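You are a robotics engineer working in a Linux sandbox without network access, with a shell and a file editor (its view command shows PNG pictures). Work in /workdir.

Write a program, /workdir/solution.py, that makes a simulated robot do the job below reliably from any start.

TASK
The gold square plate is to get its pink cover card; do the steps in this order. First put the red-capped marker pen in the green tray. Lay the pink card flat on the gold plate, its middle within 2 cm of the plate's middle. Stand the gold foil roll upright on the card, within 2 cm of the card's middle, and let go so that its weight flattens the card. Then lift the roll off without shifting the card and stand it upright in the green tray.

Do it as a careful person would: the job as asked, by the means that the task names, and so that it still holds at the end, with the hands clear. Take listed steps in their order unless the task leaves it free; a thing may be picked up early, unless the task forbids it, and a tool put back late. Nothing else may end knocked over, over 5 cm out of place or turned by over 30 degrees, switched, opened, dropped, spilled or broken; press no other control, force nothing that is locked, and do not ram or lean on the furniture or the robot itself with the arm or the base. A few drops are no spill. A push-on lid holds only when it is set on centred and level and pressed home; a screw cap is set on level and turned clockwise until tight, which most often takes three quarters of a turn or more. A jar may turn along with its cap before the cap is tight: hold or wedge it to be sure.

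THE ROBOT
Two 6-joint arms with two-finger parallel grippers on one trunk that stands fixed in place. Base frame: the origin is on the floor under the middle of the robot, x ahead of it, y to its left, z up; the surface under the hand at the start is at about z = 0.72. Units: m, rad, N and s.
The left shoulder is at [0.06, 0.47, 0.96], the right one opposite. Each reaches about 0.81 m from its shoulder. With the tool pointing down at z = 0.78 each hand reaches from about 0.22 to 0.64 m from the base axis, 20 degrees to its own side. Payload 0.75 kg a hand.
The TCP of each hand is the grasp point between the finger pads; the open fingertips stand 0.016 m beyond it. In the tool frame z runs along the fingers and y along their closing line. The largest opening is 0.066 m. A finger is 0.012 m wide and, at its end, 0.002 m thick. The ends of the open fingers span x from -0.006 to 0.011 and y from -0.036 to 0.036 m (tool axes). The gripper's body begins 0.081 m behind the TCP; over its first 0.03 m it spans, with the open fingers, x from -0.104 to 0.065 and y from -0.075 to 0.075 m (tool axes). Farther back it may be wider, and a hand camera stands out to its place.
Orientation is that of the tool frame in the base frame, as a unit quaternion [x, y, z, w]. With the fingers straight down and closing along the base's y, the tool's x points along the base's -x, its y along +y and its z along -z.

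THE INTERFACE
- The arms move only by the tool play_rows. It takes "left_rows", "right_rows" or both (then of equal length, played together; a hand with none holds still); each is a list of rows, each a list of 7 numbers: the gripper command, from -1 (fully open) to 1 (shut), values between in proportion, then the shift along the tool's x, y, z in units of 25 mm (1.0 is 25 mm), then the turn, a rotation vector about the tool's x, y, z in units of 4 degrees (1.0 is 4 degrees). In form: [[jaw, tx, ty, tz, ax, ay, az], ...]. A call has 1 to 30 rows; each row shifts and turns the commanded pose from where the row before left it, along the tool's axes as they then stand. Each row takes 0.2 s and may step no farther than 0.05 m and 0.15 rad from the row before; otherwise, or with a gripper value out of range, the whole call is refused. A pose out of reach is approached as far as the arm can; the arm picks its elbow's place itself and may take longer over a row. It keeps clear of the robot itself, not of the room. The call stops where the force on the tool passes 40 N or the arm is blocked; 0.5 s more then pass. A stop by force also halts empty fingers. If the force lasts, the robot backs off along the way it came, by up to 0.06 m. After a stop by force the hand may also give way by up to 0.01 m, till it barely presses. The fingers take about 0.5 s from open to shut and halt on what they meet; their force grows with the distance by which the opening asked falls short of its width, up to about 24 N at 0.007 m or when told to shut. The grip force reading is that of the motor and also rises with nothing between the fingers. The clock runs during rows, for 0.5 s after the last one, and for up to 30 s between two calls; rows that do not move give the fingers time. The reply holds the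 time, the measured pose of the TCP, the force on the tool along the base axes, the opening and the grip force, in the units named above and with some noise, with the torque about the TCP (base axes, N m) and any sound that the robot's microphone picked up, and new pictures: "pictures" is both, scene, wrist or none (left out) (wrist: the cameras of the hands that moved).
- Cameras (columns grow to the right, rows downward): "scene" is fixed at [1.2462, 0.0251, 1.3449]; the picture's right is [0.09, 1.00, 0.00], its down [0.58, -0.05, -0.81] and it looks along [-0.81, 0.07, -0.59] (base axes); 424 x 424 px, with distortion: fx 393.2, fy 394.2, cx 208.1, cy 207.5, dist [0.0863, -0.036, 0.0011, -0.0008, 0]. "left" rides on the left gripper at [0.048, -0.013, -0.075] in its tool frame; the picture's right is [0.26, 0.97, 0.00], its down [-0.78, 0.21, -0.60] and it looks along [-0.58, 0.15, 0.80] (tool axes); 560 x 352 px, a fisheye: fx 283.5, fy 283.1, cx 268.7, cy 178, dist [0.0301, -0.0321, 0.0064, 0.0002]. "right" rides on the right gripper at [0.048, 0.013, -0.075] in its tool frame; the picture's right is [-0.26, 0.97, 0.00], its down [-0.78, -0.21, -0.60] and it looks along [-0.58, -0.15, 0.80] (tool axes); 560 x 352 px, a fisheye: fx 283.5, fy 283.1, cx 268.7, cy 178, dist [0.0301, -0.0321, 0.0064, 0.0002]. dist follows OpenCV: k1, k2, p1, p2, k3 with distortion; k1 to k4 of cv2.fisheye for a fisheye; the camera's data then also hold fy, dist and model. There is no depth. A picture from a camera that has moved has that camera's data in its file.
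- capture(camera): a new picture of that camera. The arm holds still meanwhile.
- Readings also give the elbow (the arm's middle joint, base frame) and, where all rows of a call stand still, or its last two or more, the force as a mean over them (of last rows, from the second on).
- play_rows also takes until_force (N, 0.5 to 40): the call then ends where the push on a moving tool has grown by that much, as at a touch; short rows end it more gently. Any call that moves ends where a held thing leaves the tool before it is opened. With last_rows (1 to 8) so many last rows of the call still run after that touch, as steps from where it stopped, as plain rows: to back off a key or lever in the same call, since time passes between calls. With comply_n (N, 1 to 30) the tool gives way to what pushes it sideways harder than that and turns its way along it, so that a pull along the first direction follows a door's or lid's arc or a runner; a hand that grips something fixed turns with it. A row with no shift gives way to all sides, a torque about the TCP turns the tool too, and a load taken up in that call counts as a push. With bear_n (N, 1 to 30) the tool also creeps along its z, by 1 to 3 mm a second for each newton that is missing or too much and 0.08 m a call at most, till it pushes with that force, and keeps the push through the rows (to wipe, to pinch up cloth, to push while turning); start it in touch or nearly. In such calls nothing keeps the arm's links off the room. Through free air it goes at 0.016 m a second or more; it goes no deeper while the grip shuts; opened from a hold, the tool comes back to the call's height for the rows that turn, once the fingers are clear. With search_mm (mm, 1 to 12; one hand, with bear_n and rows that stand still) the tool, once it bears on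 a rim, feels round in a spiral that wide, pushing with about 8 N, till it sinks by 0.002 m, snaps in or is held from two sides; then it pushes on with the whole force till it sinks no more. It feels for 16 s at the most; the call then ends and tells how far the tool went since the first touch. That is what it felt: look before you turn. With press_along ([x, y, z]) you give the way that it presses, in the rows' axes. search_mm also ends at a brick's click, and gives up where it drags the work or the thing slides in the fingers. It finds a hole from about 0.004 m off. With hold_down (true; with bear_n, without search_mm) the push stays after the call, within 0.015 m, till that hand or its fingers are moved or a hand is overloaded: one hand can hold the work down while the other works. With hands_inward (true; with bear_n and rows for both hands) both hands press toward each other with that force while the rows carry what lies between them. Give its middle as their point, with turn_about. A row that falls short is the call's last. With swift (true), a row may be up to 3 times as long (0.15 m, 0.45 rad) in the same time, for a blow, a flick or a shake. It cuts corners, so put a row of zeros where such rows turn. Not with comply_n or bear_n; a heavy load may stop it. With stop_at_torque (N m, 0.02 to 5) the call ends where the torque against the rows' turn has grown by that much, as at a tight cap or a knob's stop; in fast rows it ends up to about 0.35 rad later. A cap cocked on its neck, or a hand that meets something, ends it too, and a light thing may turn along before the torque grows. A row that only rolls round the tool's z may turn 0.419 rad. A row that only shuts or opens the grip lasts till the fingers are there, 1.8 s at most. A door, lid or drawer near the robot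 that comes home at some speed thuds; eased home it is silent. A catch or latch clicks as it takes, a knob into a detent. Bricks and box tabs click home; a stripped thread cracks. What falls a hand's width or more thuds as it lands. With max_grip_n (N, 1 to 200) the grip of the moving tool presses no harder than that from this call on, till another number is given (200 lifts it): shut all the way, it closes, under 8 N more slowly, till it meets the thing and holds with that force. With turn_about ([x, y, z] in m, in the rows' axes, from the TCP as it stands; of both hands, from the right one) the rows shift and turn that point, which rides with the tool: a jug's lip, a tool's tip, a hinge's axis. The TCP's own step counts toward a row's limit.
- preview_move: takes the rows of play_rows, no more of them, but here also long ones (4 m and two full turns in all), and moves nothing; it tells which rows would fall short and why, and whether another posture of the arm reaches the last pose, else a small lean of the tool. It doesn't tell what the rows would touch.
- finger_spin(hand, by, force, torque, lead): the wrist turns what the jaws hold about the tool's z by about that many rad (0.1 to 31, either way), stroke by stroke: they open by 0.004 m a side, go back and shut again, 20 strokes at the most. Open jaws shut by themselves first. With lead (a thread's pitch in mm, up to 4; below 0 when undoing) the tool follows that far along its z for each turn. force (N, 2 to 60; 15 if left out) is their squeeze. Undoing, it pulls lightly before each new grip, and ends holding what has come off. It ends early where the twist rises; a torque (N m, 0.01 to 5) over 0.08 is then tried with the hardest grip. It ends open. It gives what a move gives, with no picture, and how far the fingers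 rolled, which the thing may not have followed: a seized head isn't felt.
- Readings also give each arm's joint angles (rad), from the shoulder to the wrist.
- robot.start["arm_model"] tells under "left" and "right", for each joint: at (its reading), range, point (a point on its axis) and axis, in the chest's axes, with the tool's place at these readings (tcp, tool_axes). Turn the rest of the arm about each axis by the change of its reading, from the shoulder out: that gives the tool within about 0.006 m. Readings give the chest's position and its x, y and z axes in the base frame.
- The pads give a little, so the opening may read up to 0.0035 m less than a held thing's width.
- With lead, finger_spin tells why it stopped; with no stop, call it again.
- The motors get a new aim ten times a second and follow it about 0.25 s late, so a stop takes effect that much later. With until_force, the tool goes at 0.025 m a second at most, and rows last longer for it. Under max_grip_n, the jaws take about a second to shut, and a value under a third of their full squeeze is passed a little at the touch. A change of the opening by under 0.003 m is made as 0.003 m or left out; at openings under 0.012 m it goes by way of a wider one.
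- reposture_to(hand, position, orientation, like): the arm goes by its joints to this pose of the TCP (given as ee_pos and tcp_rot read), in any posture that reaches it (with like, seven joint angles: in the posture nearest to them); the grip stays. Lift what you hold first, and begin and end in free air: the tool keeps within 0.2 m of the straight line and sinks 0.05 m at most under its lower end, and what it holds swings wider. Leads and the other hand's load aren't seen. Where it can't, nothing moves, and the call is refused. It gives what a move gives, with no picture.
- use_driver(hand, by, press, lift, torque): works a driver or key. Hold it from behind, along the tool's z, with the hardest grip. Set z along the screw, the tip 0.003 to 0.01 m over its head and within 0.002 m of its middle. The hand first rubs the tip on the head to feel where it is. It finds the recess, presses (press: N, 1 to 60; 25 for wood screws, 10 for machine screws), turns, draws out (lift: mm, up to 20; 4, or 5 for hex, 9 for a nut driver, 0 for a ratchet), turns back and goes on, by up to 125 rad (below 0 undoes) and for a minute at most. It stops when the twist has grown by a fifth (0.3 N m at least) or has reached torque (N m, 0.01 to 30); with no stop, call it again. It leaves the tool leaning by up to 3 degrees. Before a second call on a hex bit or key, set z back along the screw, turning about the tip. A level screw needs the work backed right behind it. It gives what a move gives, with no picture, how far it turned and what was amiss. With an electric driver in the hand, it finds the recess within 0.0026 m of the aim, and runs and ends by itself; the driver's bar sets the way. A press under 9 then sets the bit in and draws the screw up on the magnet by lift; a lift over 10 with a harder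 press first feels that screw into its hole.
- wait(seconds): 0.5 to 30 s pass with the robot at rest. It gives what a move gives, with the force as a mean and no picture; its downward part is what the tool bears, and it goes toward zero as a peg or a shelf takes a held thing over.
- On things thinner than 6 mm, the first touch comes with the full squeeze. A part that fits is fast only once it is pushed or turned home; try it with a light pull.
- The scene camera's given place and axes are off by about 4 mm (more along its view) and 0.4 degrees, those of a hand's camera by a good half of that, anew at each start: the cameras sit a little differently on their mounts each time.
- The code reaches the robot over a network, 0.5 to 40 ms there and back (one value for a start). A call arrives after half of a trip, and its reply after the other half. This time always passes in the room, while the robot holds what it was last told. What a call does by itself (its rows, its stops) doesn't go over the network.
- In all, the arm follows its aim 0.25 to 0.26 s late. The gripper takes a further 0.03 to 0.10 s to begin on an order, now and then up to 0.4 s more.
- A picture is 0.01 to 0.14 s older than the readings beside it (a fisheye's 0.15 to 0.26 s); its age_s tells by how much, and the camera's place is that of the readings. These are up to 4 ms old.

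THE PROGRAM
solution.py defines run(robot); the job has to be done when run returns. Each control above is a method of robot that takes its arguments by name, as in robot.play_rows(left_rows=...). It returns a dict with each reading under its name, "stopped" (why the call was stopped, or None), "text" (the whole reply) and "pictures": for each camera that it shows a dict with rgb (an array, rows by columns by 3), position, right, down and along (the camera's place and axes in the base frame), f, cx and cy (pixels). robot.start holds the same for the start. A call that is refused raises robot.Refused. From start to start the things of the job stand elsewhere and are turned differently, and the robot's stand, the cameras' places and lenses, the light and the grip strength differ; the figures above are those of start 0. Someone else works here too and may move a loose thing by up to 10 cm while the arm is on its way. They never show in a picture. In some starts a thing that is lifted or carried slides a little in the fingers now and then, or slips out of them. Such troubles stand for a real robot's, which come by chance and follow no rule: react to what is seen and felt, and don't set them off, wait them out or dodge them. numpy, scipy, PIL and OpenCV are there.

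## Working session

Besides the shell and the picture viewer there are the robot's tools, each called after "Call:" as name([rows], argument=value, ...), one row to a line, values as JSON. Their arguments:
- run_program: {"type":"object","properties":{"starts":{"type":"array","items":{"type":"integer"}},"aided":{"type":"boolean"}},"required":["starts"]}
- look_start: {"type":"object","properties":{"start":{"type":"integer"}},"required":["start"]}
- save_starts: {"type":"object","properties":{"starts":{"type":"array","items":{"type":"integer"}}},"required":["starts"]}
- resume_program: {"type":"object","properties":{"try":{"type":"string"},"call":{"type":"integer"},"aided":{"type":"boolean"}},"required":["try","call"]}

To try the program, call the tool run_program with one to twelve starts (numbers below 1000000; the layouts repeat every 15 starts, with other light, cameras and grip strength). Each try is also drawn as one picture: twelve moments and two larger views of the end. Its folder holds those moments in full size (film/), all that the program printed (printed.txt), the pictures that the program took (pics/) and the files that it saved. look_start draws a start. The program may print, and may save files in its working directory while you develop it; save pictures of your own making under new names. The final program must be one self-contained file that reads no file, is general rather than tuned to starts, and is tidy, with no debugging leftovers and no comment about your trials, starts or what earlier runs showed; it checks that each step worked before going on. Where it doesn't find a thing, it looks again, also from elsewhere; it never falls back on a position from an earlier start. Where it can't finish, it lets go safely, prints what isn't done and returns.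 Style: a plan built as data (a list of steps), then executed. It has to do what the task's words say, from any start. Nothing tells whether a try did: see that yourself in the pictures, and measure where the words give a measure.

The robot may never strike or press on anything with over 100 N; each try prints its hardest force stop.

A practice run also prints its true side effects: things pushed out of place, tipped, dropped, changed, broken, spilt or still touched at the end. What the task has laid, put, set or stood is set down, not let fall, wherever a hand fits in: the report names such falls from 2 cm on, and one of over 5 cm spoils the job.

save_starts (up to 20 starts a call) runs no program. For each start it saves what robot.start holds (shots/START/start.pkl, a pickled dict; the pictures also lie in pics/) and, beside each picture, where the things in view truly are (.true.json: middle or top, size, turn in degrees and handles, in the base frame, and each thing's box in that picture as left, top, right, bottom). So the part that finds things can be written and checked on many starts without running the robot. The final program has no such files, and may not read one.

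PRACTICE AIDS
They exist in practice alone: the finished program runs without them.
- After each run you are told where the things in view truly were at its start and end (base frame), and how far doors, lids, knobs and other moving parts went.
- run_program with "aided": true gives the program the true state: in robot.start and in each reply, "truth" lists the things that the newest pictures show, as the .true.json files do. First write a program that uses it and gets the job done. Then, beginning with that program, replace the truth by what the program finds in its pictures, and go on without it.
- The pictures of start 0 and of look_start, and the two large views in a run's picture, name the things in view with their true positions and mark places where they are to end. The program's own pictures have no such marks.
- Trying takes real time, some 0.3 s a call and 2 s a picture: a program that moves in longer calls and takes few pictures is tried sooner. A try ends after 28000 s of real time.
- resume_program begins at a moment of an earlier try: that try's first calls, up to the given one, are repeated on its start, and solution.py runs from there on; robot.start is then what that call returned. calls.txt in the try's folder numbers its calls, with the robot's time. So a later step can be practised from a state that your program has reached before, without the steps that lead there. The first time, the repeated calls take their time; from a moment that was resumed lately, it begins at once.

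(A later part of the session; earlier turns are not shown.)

View /workdir/pics/m30.png

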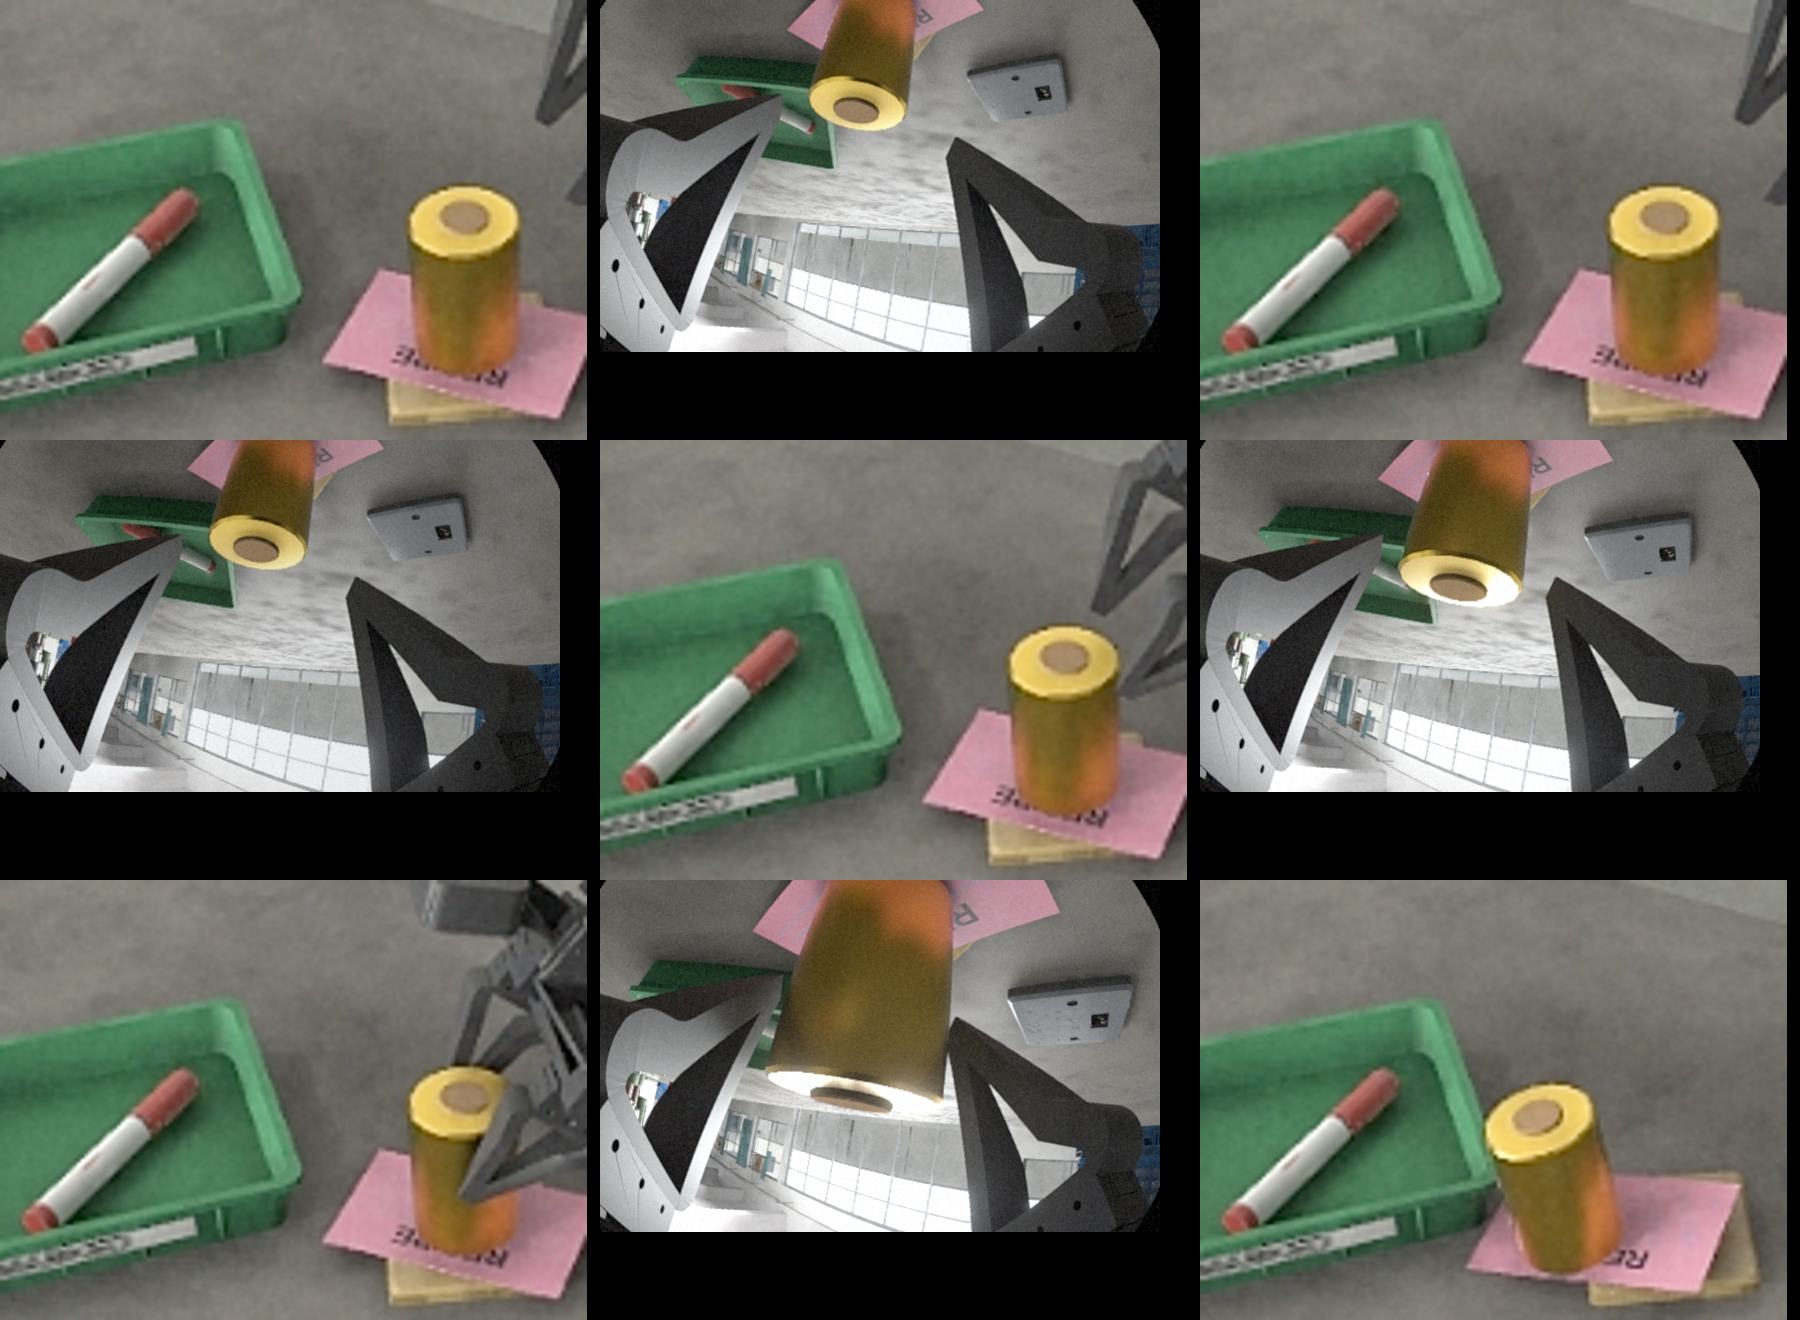

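```bash
cd /workdir; wc -l src/*.py; cat src/e_job.py
```

```text
  248 src/a_geometry.py
  406 src/b_vision.py
  246 src/c_arm.py
  265 src/d_planner.py
  325 src/e_job.py
 1490 total
# ---------------------------------------------------------------- seeing and handling the things

# gripped, inside: the thing's pose in the tool frame as the jaws closed, and as last seen.
Load = namedtuple('Load', 'arm name gripped inside')
# So many more edge points must bear out a long slide in the fingers before it is believed.
SLIDE_COST = 15
# What it costs, in the planner's measure, to set a thing down on the way and grip it anew.
RELAY_COST = 3


class Job:
    """The two arms, the model of the table, and what is in hand."""

    def __init__(self, robot):
        self.robot, self.arms = robot, [Arm(robot, side) for side in ('left', 'right')]
        self.things, self.doubtful, self.load = {}, set(SHAPES), None
        self.footprints, self.busy = np.zeros((0, 3)), True

    def other(self, arm):
        return self.arms[arm is self.arms[0]]

    # ---- looking

    def scene_view(self):
        picture = self.robot.capture(camera='scene')['pictures']['scene']
        return View(picture, picture_pose(picture), [body for arm in self.arms for body in arm.bodies()])

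    def hand_view(self, arm):
        picture = self.robot.capture(camera=arm.side)['pictures'][arm.side]
        arm.find_mount(picture)
        return View(picture, arm.pose @ arm.mount, arm.bodies()[:4] + self.other(arm).bodies(), arm.mount)

    def track(self, name, views):
        """Whether a resting thing shows near where it was or, if it does not look right there, anywhere else."""
        old, amiss = self.things.get(name), False
        raised = old and on_roll(name, old)
        for view in views if old else ():
            pose, share, match = rested(view, name, old, self.things, ROLL_TOP if raised else None)
            if share > 0.2 and match > 0.65:
                self.things[name] = old if view.mount and pose.near(old, 0.02, deg(15)) else pose
                return True
            amiss |= view.mount is None and self.question(name, view, self.things)
        things = {other: pose for other, pose in self.things.items() if not (raised and other == 'roll')}
        for view in views if name in self.doubtful else views[:int(amiss)]:
            pose = search(view, name, things)
            if pose:
                share, match = views[0].evidence(name, {**self.things, name: pose})
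                if share < 0.4 or match > 0.2:
                    self.things[name] = pose
                    return True
        return False

    def question(self, name, view, poses):
        """Whether a thing's place is in sight; it is put in doubt if the thing is not there."""
        share, match = view.evidence(name, poses)
        if share > 0.4 and match < 0.3:
            self.doubtful.add(name)
        return share > 0.4

    def infer_hidden(self, name):
        """Whether a thing that does not show is under the card, where it is put if it has to be there."""
        card = self.things['card']
        under = name in self.things and gap('card', card, np.r_[self.things[name].p[:2], card.p[2]]) < 0
        if not under and (name == 'roll' or name in self.doubtful):
            self.things[name], under = Pose([*card.p[:2], TABLE + SHAPES[name].half[2]], card.R), True
        return under

    def look(self, arm=None):
        """Bring the model up to date from the scene camera and, given an arm, from its hand's camera too."""
        hand, doubt = arm.expected() if arm else (None, None)
        views = [self.scene_view()] + ([self.hand_view(arm)] if arm else [])
        held = self.load.name if self.load else None
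        if held:
            self.things[held] = self.load.arm.pose @ self.load.inside
        seen = {name for name in SHAPES if name != held and self.track(name, views)}
        if 'card' in seen:
            bearer = 'roll' if on_roll('card', self.things['card']) else 'plate'
            if bearer not in seen | {held} and self.infer_hidden(bearer):
                seen.add(bearer)
        if arm:
            poses = self.locate(arm, hand, doubt, views, held)
            for name in set(self.things) - seen - {held}:
                self.question(name, views[1], poses)
            self.things.update({name: poses[name] for name in self.things if name in seen or name == held})
            if held:
                self.load = self.load._replace(inside=poses['hand'].inv() @ poses[held])
        self.doubtful -= seen
        return views[0]

    def locate(self, arm, hand, doubt, views, held):
        """Fit the hand to the things, then all together. A load has slid only if that explains the pictures better."""
        coarse, fine = (20, 15, 10, 7, 5, 4), (4, 3, 2, 1.5, 1, 1)
        resting = {name: resting_slack(name, pose, 0.006, 3) for name, pose in self.things.items()}
        downhill, trials = np.r_[unit(-hand.R[2] * [1, 0, 1]), 0, 0, 0], []
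        for drop in (0, 0.01, 0.02, 0.03) if held else (0,):
            prior, slacks = {**self.things, 'hand': hand}, {'hand': doubt}
            if held:
                prior[held] = prior[held].moved(drop * hand.R @ downhill[:3])
            starts = [fit(views, prior, slacks, coarse, held).poses]
            if held:
                slacks[held] = np.diag(HANDLING[held].slide ** 2) + 0.003 ** 2 * np.outer(downhill, downhill)
                starts.append(fit(views, prior, slacks, coarse, held, starts[0]).poses)
            fits = [fit(views, prior, {**resting, **slacks}, fine, held, start) for start in starts]
            trials += [(found.score - SLIDE_COST * (drop > 0), found) for found in fits]
        _, best = max(trials, key=lambda trial: trial[0])
        if not arm.correct(best.poses['hand'], best.slacks['hand']):
            raise Trouble(f'the {arm.side} hand does not see the things where they should be')
        return best.poses

    def take_stock(self):
        """Draw the arms back and look; while a thing's place is in doubt, look again from elsewhere."""
        for arm in self.arms:
            self.perch(arm, 0)
        self.busy = clutter(self.look(), self.things, self.busy)
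        for turn, arm in itertools.product(deg([-35, 0, -65, 35]), self.arms):
            if self.doubtful:
                self.perch(arm, turn)
                self.look(arm)
                self.perch(arm, 0)
        if self.doubtful:
            raise Trouble('not found: ' + ', '.join(self.doubtful))
        points = np.vstack([pose.place(BODY[name]) for name, pose in self.things.items()])
        self.footprints = np.vstack([self.footprints, points[points[:, 2] < TABLE + 0.012]])

    # ---- moving about

    def travel(self, arm, pose, branch):
        goal, things, load = arm.solve(pose, branch), self.things, np.zeros((0, 3))
        if not np.isfinite(goal).all():
            raise Trouble(f'the {arm.side} arm does not reach that far')
        if self.load:
            things = {name: pose for name, pose in things.items() if name != self.load.name}
            load = self.load.inside.place(SURFACE[self.load.name])
        arm.sweep(choose_path(arm, goal, things, load))

    def perch(self, arm, turn):
        """Draw an arm back above its stand, turned outward by that much, its camera overlooking the table."""
        heading = turn * np.sign(arm.shoulder[1])
        spot = arm.shoulder * [1, 1, 0] + rot_z(heading) @ [0.25, 0, 1.0]
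        pose = Pose(spot, pointing(heading, np.pi / 2))
        if not pose.near(arm.pose, 0.05, deg(15)):
            self.travel(arm, pose, 1)
        arm.set_opening(OPEN)

    def spare_place(self, taker):
        return partial(within_reach_of, taker, self.footprints, TABLE_SPOTS[self.busy])

    # ---- taking and setting down

    def carry(self, name, place):
        """Take a thing to its place or, where that is hard, to a spot from which an arm can take it on with ease."""
        route = min((choose_route(arm, name, place, self.things) for arm in self.arms), key=lambda route: route.cost)
        cost = route.cost
        for arm, taker in itertools.product(self.arms, self.arms) if cost > RELAY_COST + 1 else ():
            first = choose_route(arm, name, self.spare_place(taker), self.things)
            if first.cost + RELAY_COST < cost:
                total = first.cost + RELAY_COST + choose_route(taker, name, place, {**self.things, name: first.rest}).cost
                if total < cost:
                    route, cost = first, total
        if route is NO_ROUTE:
            raise Trouble(f'no way to take the {name} to its place')
        self.pick(name, route)
        self.put(route.place)

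    def pick(self, name, route):
        arm, approach = route.arm, route.grip @ Pose([0, 0, -APPROACH])
        self.travel(arm, approach, route.branch)
        try:
            self.grip(name, route)
        except Trouble:
            arm.set_opening(HANDLING[name].opening)
            arm.move(approach)
            raise
        arm.move(arm.pose.moved(HOVER * UP), step=0.01, within=0.012)
        self.check_load()
        if name != 'card' and not self.load.inside.near(self.load.gripped, 0.014, deg(20)):
            self.set_down_below()
            raise Trouble(f'the {name} has slid in the fingers and is to be gripped anew')

    def grip(self, name, route):
        """Close in on a thing by stages, looking before each, and shut the jaws on it."""
        arm, hold = route.arm, self.things[name].inv() @ route.grip
        for distance, within in ((APPROACH, 0.008), (0.045, 0.003), (0.0, 0.002), (0.0, 0.002)):
            self.look(arm)
            grip = self.things[name] @ hold
            if name in self.doubtful or not grip.near(route.grip, 0.02, deg(12)):
                raise Trouble(f'the {name} is no longer where it was')
            pose = grip @ Pose([0, 0, -distance])
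            if not pose.near(arm.pose, within, deg(4)):
                arm.move(pose, step=0.01, within=within, opening=HANDLING[name].opening, free=distance > 0)
        inside = seated(name, arm.pose.inv() @ self.things[name])
        arm.set_opening(0.0, rows=3)
        if not holds(arm, name):
            raise Trouble(f'the fingers did not get hold of the {name}')
        self.load = Load(arm, name, inside, inside)
        self.doubtful.add(name)
        arm.burden(HANDLING[name].heft)

    def check_load(self):
        if not holds(self.load.arm, self.load.name):
            raise Trouble(f'the {self.load.name} has slipped out')
        self.look(self.load.arm)

    def aim_release(self, place, inertia):
        """The hand's pose at which the load rests on its place."""
        arm, name, _, inside = self.load
        targets = HANDLING[name].attitudes(*place(self.things, name, arm), things=self.things)
        release, _ = choose_release(arm, arm.branch, arm.q, name, inside, targets, self.things, inertia=inertia)
        if release is None:
            raise Trouble(f'the {name} cannot be set down there as it is held')
        return release

    def put(self, place):
        """Carry the load to just over its place, aim again from there, and set it down."""
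        arm, release = self.load.arm, self.aim_release(place, 0.25)
        for _ in range(5):
            self.travel(arm, release.moved(HOVER * UP), arm.branch)
            self.check_load()
            release = self.aim_release(place, 4.0)
            if release.moved(HOVER * UP).near(arm.pose, 0.015, deg(10)):
                return self.set_down(release)
        raise Trouble(f'the place for the {self.load.name} does not stay put')

    def set_down(self, release):
        """Lower the load till it is borne, which is early if the soft arm stays above its aim, and let go."""
        arm, name, _, _ = self.load
        above = release.moved(0.012 * UP)
        if arm.pose.p[2] > above.p[2]:
            arm.move(above, step=0.008, within=0.002)
        if arm.pose.p[2] < above.p[2] + 0.005:
            arm.move(release.moved(-HANDLING[name].press * UP), step=0.004, free=False)
        if arm.pose.p[2] > release.p[2] + 0.008:
            arm.relax()
        self.let_go()

    def set_down_below(self):
        arm, name, _, inside = self.load
        pose = arm.pose @ inside
        self.set_down(arm.pose.moved((support(name, pose.p, self.things) - span(name, pose)[0]) * UP))

    def let_go(self):
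        """Open as far as the fingertips stay clear, draw the hand back, and see how the thing has come to rest."""
        arm, name, _, inside = self.load
        floor = support(name, (arm.pose @ inside).p, self.things)
        openings = np.linspace(min(arm.width + 0.012, OPEN), HANDLING[name].opening, 20)
        clear = [opening for opening in openings if arm.pose.place(finger_points(opening))[:, 2].min() > floor + 0.004]
        arm.set_opening(max(clear, default=openings[0]), rows=4)
        self.forget_load()
        arm.move(backed_off(name, arm.pose, 0.065), step=0.008)
        self.look(arm)

    def forget_load(self):
        """From now on the load is looked for where it comes to rest under the hand."""
        arm, name, _, inside = self.load
        pose = arm.pose @ inside
        pose = Pose(pose.p, rot_z(0 if name == 'roll' else pose.yaw))
        self.things[name], self.load = set_on(support(name, pose.p, self.things), name, pose), None
        arm.unburden()

    def unload(self, place):
        """After trouble, set down what is still in hand: on its place, on empty table, or else right below."""
        for goal in (place, place, place, 'table', 'below'):
            if self.load and not holds(self.load.arm, self.load.name):
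                self.forget_load()
            if not self.load:
                return
            try:
                if goal == 'below':
                    self.set_down_below()
                else:
                    self.put(self.spare_place(self.load.arm) if goal == 'table' else goal)
            except Trouble as trouble:
                print(trouble)


def holds(arm, name):
    least, most = HANDLING[name].widths
    return arm.opening == 0 and least < arm.width < most


# ---------------------------------------------------------------- the plan

def is_in_tray(name, things):
    ends = things[name].place(np.outer([-1, 1], SHAPES[name].half * np.eye(3)[AXIS[name]]))
    return in_tray(things, ends).all() and (name != 'roll' or upright(things[name]))


def is_centred_on(bearer, name, things):
    pose, below = things[name], things[bearer]
    return apart(pose.p, below.p) < 0.018 and abs(span(name, pose)[0] - span(bearer, below)[1]) < 0.005 and upright(pose)


# lasts: whether the step's result has to hold to the end.
Step = namedtuple('Step', 'words thing place is_done lasts')
PLAN = [
    Step('put the marker pen in the tray', 'pen', inside_tray, is_in_tray, True),
    Step('lay the card on the plate', 'card', partial(on_middle_of, 'plate'), partial(is_centred_on, 'plate'), True),
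    Step('stand the roll on the card', 'roll', partial(on_middle_of, 'card'), partial(is_centred_on, 'card'), False),
    Step('stand the roll in the tray', 'roll', inside_tray, is_in_tray, True),
]
ATTEMPTS = 16


def first_undone(reached, things):
    """The number of the step to do next; a lasting result that no longer holds takes the job back to its step."""
    for number, step in enumerate(PLAN):
        if (step.lasts or number >= reached) and not step.is_done(step.thing, things):
            return number
    return len(PLAN)


def run(robot):
    job, reached = Job(robot), 0
    for _ in range(ATTEMPTS):
        try:
            job.take_stock()
            reached = first_undone(reached, job.things)
            if reached == len(PLAN):
                return print('The job is done.')
            print('Next:', PLAN[reached].words)
            job.carry(PLAN[reached].thing, PLAN[reached].place)
        except Trouble as trouble:
            print(trouble)
            job.unload(PLAN[reached].place)
    print('Not done:', '; '.join(step.words for step in PLAN[reached:]))
```

```bash
cd /workdir; cat src/c_arm.py; ls runs/017_start30 runs/017_start30/film; tail -30 runs/017_start30/calls.txt; cat runs/017_start30/printed.txt | tail -20
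```

```text
# ---------------------------------------------------------------- an arm

SHOULDER, WRIST = 1, 4
STRAIGHT_WRIST = 0.28
# Friction and weight leave a joint this far from its aim after it has risen (first row) or fallen (second row).
BARE_PLAY = np.array([[-3, 3, -4, -5, -2, -3], [3, 35, 10, 5, 8, 3]]) / 1000
LOAD_PLAY = np.array([[0, 22, 4, 0, 0, 0], [0, 45, 8, 0, 0, 0]]) / 1000
SAME_ERROR = np.r_[deg([1.0, 1.0, 1.5, 2.5, 2.5, 3.0]), 0.008, 0.008]
LOCAL_ERROR = np.r_[0.0025, 0.0025, 0.0025, deg([0.6, 0.6, 0.6])]


class Arm:
    """An arm's six joints, its moves, and what is known of how far its readings are off.

    The error has fourteen numbers: an offset for each joint, a level shift against the scene camera, and a
    shift and turn that hold only near the place where they were found.
    """

    def __init__(self, robot, side):
        self.robot, self.side = robot, side
        start, model = robot.start, robot.start['arm_model'][side]
        points = np.array(model['point'])
        upper = points[3] - points[1]
        self.shoulder = start['chest position'] + points[1]
        self.lengths = norm(np.array([upper, points[5] - points[3], model['tcp'] - points[5]]))
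        self.crank = np.arctan2(np.cross(UP, upper) @ model['axis'][1], upper[2]) - model['at'][1]
        self.sense = np.sign(model['axis'][0][2])
        self.limits = np.delete(model['range'], 2, 0).T
        self.read(start)
        self.aim, self.opening = self.q - BARE_PLAY.mean(0) / 2, OPEN
        self.play = self.bare_play = BARE_PLAY
        self.stopped_at = []
        self.error, self.doubt = np.zeros(14), np.diag(np.r_[SAME_ERROR, LOCAL_ERROR] ** 2)
        self.checked_at = self.pose
        shift = self.sensitivity()[:3] * (np.arange(14) < 6)
        gain = self.doubt @ shift.T @ np.linalg.inv(shift @ self.doubt @ shift.T + 0.006 ** 2 * np.eye(3))
        self.doubt -= gain @ shift @ self.doubt
        self.given_mount = self.chain(self.q)[2].inv() @ picture_pose(start['pictures'][side])
        self.mount, self.mount_scores = self.given_mount, 0.0
        self.find_mount(start['pictures'][side])

    # ---- kinematics

    def chain(self, q):
        """The elbow, the wrist and the tool's pose at these joint angles."""
        a, b, c, d, e, f = np.moveaxis(q, -1, 0)
        base = rot_z(self.sense * a)
        elbow = self.shoulder + self.lengths[0] * (base @ rot_y(b + self.crank))[..., 2]
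        forearm = base @ rot_y(b + c)
        wrist = elbow + self.lengths[1] * forearm[..., 2]
        R = forearm @ rot_z(self.sense * d) @ rot_y(e) @ rot_z(self.sense * f)
        return elbow, wrist, Pose(wrist + self.lengths[2] * R[..., 2], R)

    def pose_at(self, q, error=None):
        """Where the tool truly is when the joints read so."""
        error = self.error if error is None else error
        return self.chain(q + error[:6])[2].moved(error[8:11] + [*error[6:8], 0], error[11:])

    @property
    def pose(self):
        return self.pose_at(self.q)

    @property
    def branch(self):
        return np.sign(self.q[WRIST])

    def solve(self, pose, branch):
        """The readings that truly give these poses, the wrist bent to one side; NaN where out of reach."""
        pose = pose.moved(-self.error[8:11] - [*self.error[6:8], 0], -self.error[11:])
        upper, fore, hand = self.lengths
        wrist = pose.p - hand * pose.R[..., 2] - self.shoulder
        turn, out, up, far = bearing(wrist), norm(wrist[..., :2]), wrist[..., 2], norm(wrist)
        cosine = (upper ** 2 + far ** 2 - fore ** 2) / (2 * upper * far)
        lean = np.arctan2(out, up) - np.arccos(np.where(np.abs(cosine) < 1, cosine, np.nan))
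        slope = np.arctan2(out - upper * np.sin(lean), up - upper * np.cos(lean))
        M = np.swapaxes(rot_z(turn) @ rot_y(slope), -1, -2) @ pose.R
        side = np.asarray(branch)[..., None]
        q = np.stack([self.sense * turn, lean - self.crank, slope - lean + self.crank,
                      self.sense * bearing(side * M[..., :, 2]), branch * np.arccos(np.clip(M[..., 2, 2], -1, 1)),
                      self.sense * bearing(side * M[..., 2, :] * [-1, 1, 1])], -1)
        return q - self.error[:6]

    def strain(self, q, heft=0.0):
        """The cost of postures near a limit, a straight elbow or a straight wrist; infinite for those past it.

        Near a straight elbow the joints' friction reads as a great force on the tool, the more so with a load.
        Postures in which the arm has been stopped cost more, too.
        """
        spare = np.minimum(q - self.limits[0], self.limits[1] - q) * [1, 3, 1, 1, 1, 1]
        elbow, wrist = q[..., 2] - self.crank, np.abs(q[..., WRIST])
        cost = (excess(spare, 0.5, -0.4).sum(-1) + excess(wrist, 0.7, -0.35) + 0.03 * q[..., 3] ** 2
                + excess(elbow, 0.9, -0.5) + excess(elbow, 0.62 + 0.22 * heft, -0.06) + excess(elbow, 2.3, 0.3))
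        cost += sum(4 * np.exp(-(norm(q - posture) / 0.5) ** 2) for posture in self.stopped_at)
        return np.where((spare.min(-1) > 0.1) & (elbow > 0.25) & (wrist > STRAIGHT_WRIST + 0.04), cost, np.inf)

    def at_height(self, q, height):
        """The same postures with the shoulder turned so that the tool is at this height."""
        q = np.array(q)
        for _ in range(3):
            tool = self.pose_at(q).p
            q[..., SHOULDER] += (tool[..., 2] - height) / np.maximum(apart(tool, self.shoulder), 0.2)
        return q

    def bodies(self):
        """Convex bodies that cover the arm; the first four are the fingers."""
        elbow, wrist, _ = self.chain(self.q + self.error[:6])
        joint = 0.045 * unit(block((-1, 0, 1), (-1, 0, 1), (-1, 0, 1)))
        links = [np.vstack([a + joint, b + joint]) for a, b in ((self.shoulder, elbow), (elbow, wrist))]
        return [self.pose.place(part) for part in finger_parts(self.width) + HAND_BODY] + links

    # ---- the error in the readings

    def sensitivity(self):
        pose = self.pose
        return np.array([self.pose_at(self.q, self.error + 1e-4 * e).offset(pose) for e in np.eye(14)]).T / 1e-4

    def expected(self):
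        """The hand's pose and its slack, once the local error has faded with the way gone since the last look."""
        way = self.pose.offset(self.checked_at)
        kept = np.r_[np.ones(8), np.full(6, 0.93 * np.exp(-norm(way[:3]) / 0.2 - norm(way[3:])))]
        self.error = kept * self.error
        self.doubt = np.outer(kept, kept) * self.doubt + np.diag((1 - kept ** 2) * np.r_[SAME_ERROR, LOCAL_ERROR] ** 2)
        self.checked_at, H = self.pose, self.sensitivity()
        return self.pose, H @ self.doubt @ H.T

    def correct(self, found, slack_left):
        """Take in where a picture shows the hand to be; False, and more doubt, if that is hard to believe."""
        H = self.sensitivity()
        expected = H @ self.doubt @ H.T
        surprise = found.offset(self.pose)
        if surprise @ np.linalg.solve(expected, surprise) > 60:
            self.doubt = self.doubt + np.diag(np.r_[SAME_ERROR, LOCAL_ERROR] ** 2) / 4
            return False
        gain = self.doubt @ H.T @ np.linalg.inv(expected)
        self.error = self.error + gain @ surprise
        self.error[8:] += found.offset(self.pose)
        self.doubt = self.doubt - gain @ (expected - slack_left) @ gain.T
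        return True

    def find_mount(self, picture):
        if self.width > OPEN - 0.001:
            self.mount_scores = self.mount_scores + finger_contrast(picture, self.given_mount)
            self.mount = self.given_mount.moved(MOUNT_SHIFTS[self.mount_scores.argmax()])

    # ---- moves

    def read(self, reply):
        self.q = np.delete(np.array(reply[self.side + '_joint angles'], float), 2)
        self.width, self.squeeze = reply[self.side + '_width'], reply[self.side + '_gripper_force']

    def call(self, control, **arguments):
        try:
            reply = getattr(self.robot, control)(**arguments)
        except self.robot.Refused as refusal:
            raise Trouble(f'the {self.side} arm refused a move: {refusal}') from None
        self.read(reply)
        if reply['stopped'] or 'out of reach' in reply['text']:
            self.aim = self.q
            self.stopped_at.append(self.q)
            if control == 'play_rows':
                self.relax()
            raise Trouble(f"the {self.side} arm stopped: {reply['stopped'] or 'out of reach'}")

    def reposture(self, aim):
        tool = self.chain(aim)[2]
        self.call('reposture_to', hand=self.side, position=tool.p.tolist(),
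                  orientation=Rotation.from_matrix(tool.R).as_quat().tolist(), like=np.insert(aim, 2, 0).tolist())
        self.aim = aim

    def relax(self):
        """Command the arm to where it is, so that it presses on nothing and its commanded pose is known."""
        self.reposture(self.q - self.play.mean(0))

    def play_aims(self, aims, openings):
        """Send the commanded joint angles and openings as rows of the tool's own steps."""
        rows, before = [], self.aim
        for aim, opening in zip(aims, openings):
            way = self.chain(aim)[2].offset(self.chain(before)[2])
            pieces = int(max(norm(way[:3]) / 0.045, norm(way[3:]) / 0.135)) + 1
            for after in np.linspace(before, aim, pieces + 1)[1:]:
                step = (self.chain(before)[2].inv() @ self.chain(after)[2]).offset(Pose())
                rows.append((after, opening, [1 - 2 * opening / OPEN, *step[:3] / 0.025, *step[3:] / deg(4)]))
                before = after
        for first in range(0, len(rows), 30):
            batch = rows[first:first + 30]
            self.call('play_rows', **{self.side + '_rows': [[float(v) for v in row] for _, _, row in batch]})
            self.aim, self.opening, _ = batch[-1]

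    def follow(self, path, opening=None):
        """Go through joint angles, leading each joint by its play, and learn that play from where they end."""
        lag, aims = self.q - self.aim, []
        for before, q in zip([self.q, *path], path):
            lag = np.clip(lag - 20 * (q - before), *self.play)
            aims.append(q - lag)
        self.play_aims(aims, np.linspace(self.opening, self.opening if opening is None else opening, len(aims) + 1)[1:])
        led = lag == self.play
        self.play = np.sort(self.play + np.clip(self.q - path[-1], -0.015, 0.015) * (0.35 * led.any(0) + 0.4 * led), 0)

    def move(self, pose, step=0.015, within=np.inf, opening=None, free=True):
        """Move the tool along a straight line, then trim till it is within that distance of the pose.

        What a move teaches of the joints' play is kept only if it ends in free air.
        """
        start, play = self.pose, self.play
        way = pose.offset(start)
        shares = eased(max(norm(way[:3]) / step, norm(way[3:]) / (5 * step)))
        path = np.array([self.solve(start.moved(share * way[:3], share * way[3:]), self.branch) for share in shares])
        if not (np.all((path > self.limits[0]) & (path < self.limits[1])) and np.abs(path[:, WRIST]).min() > 0.15
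                and np.abs(np.diff([self.q, *path], axis=0)).max() < 1):
            raise Trouble(f'the {self.side} arm cannot go straight to where it should')
        self.follow(path, opening)
        for _ in range(3):
            if norm(self.pose.p - pose.p) > within:
                self.follow(path[-1:])
        if not free:
            self.play = play

    def burden(self, heft):
        """Allow for a load's weight in the joints' play."""
        self.bare_play = self.play
        self.play = self.play + heft * apart(self.pose.p, self.shoulder) * LOAD_PLAY

    def unburden(self):
        self.play = self.bare_play

    def sweep(self, path):
        """Follow a long path; where it takes the wrist through straight, the arm gets past that by its joints."""
        bent = np.flatnonzero(np.abs(path[:, WRIST]) > STRAIGHT_WRIST)
        here, there = (bent[(path[bent, WRIST] * self.branch > 0) == same] for same in (True, False))
        if len(here):
            self.follow(path[:here[-1] + 1])
        if len(there):
            self.reposture(path[there[0]])
            self.follow(path[there[0]:])

    def set_opening(self, opening, rows=1):
        if opening != self.opening:
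            self.play_aims([self.aim] * (rows + 1), [*np.linspace(self.opening, opening, rows + 1)[1:], opening])


def eased(steps):
    """Shares of a way, about that many steps long, that set out and arrive gently."""
    shares = np.linspace(0, 1, int(1.3 * steps) + 3)[1:]
    return 0.3 * shares + 0.7 * shares ** 2 * (3 - 2 * shares)


runs/017_start30:
calls.txt
film
film.png
pics
printed.txt
solution.py

runs/017_start30/film:
00_0s.png
01_18s.png
02_29s.png
03_43s.png
04_67s.png
05_77s.png
06_94s.png
07_117s.png
08_123s.png
09_139s.png
10_155s.png
11_170s.png
86 126.2 s capture
87 126.3 s capture
88 130.3 s play_rows
89 130.3 s capture
90 130.3 s capture
91 132.4 s play_rows
92 134.3 s play_rows
93 136.0 s play_rows
94 138.9 s play_rows
95 138.9 s capture
96 139.0 s capture
97 145.0 s play_rows
98 145.0 s capture
99 152.1 s play_rows
100 152.1 s capture
101 152.1 s capture
102 152.7 s capture
103 152.7 s capture
104 155.1 s play_rows
105 155.1 s capture
106 155.2 s capture
107 157.3 s play_rows
108 157.3 s capture
109 157.4 s capture
110 159.1 s play_rows
111 161.4 s play_rows
112 162.1 s reposture_to
113 167.8 s play_rows
114 169.6 s play_rows
115 169.6 s capture
111    STOP 111 stopped in row 5 (left hand): the held thing left the tool; the commanded pose is now the measured one
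112    STOP 112 stopped (left hand): the held thing left the tool; the commanded pose is now the measured one
112 the left arm stopped: stopped (left hand): the held thing left the tool; the commanded pose is now the measured one
```

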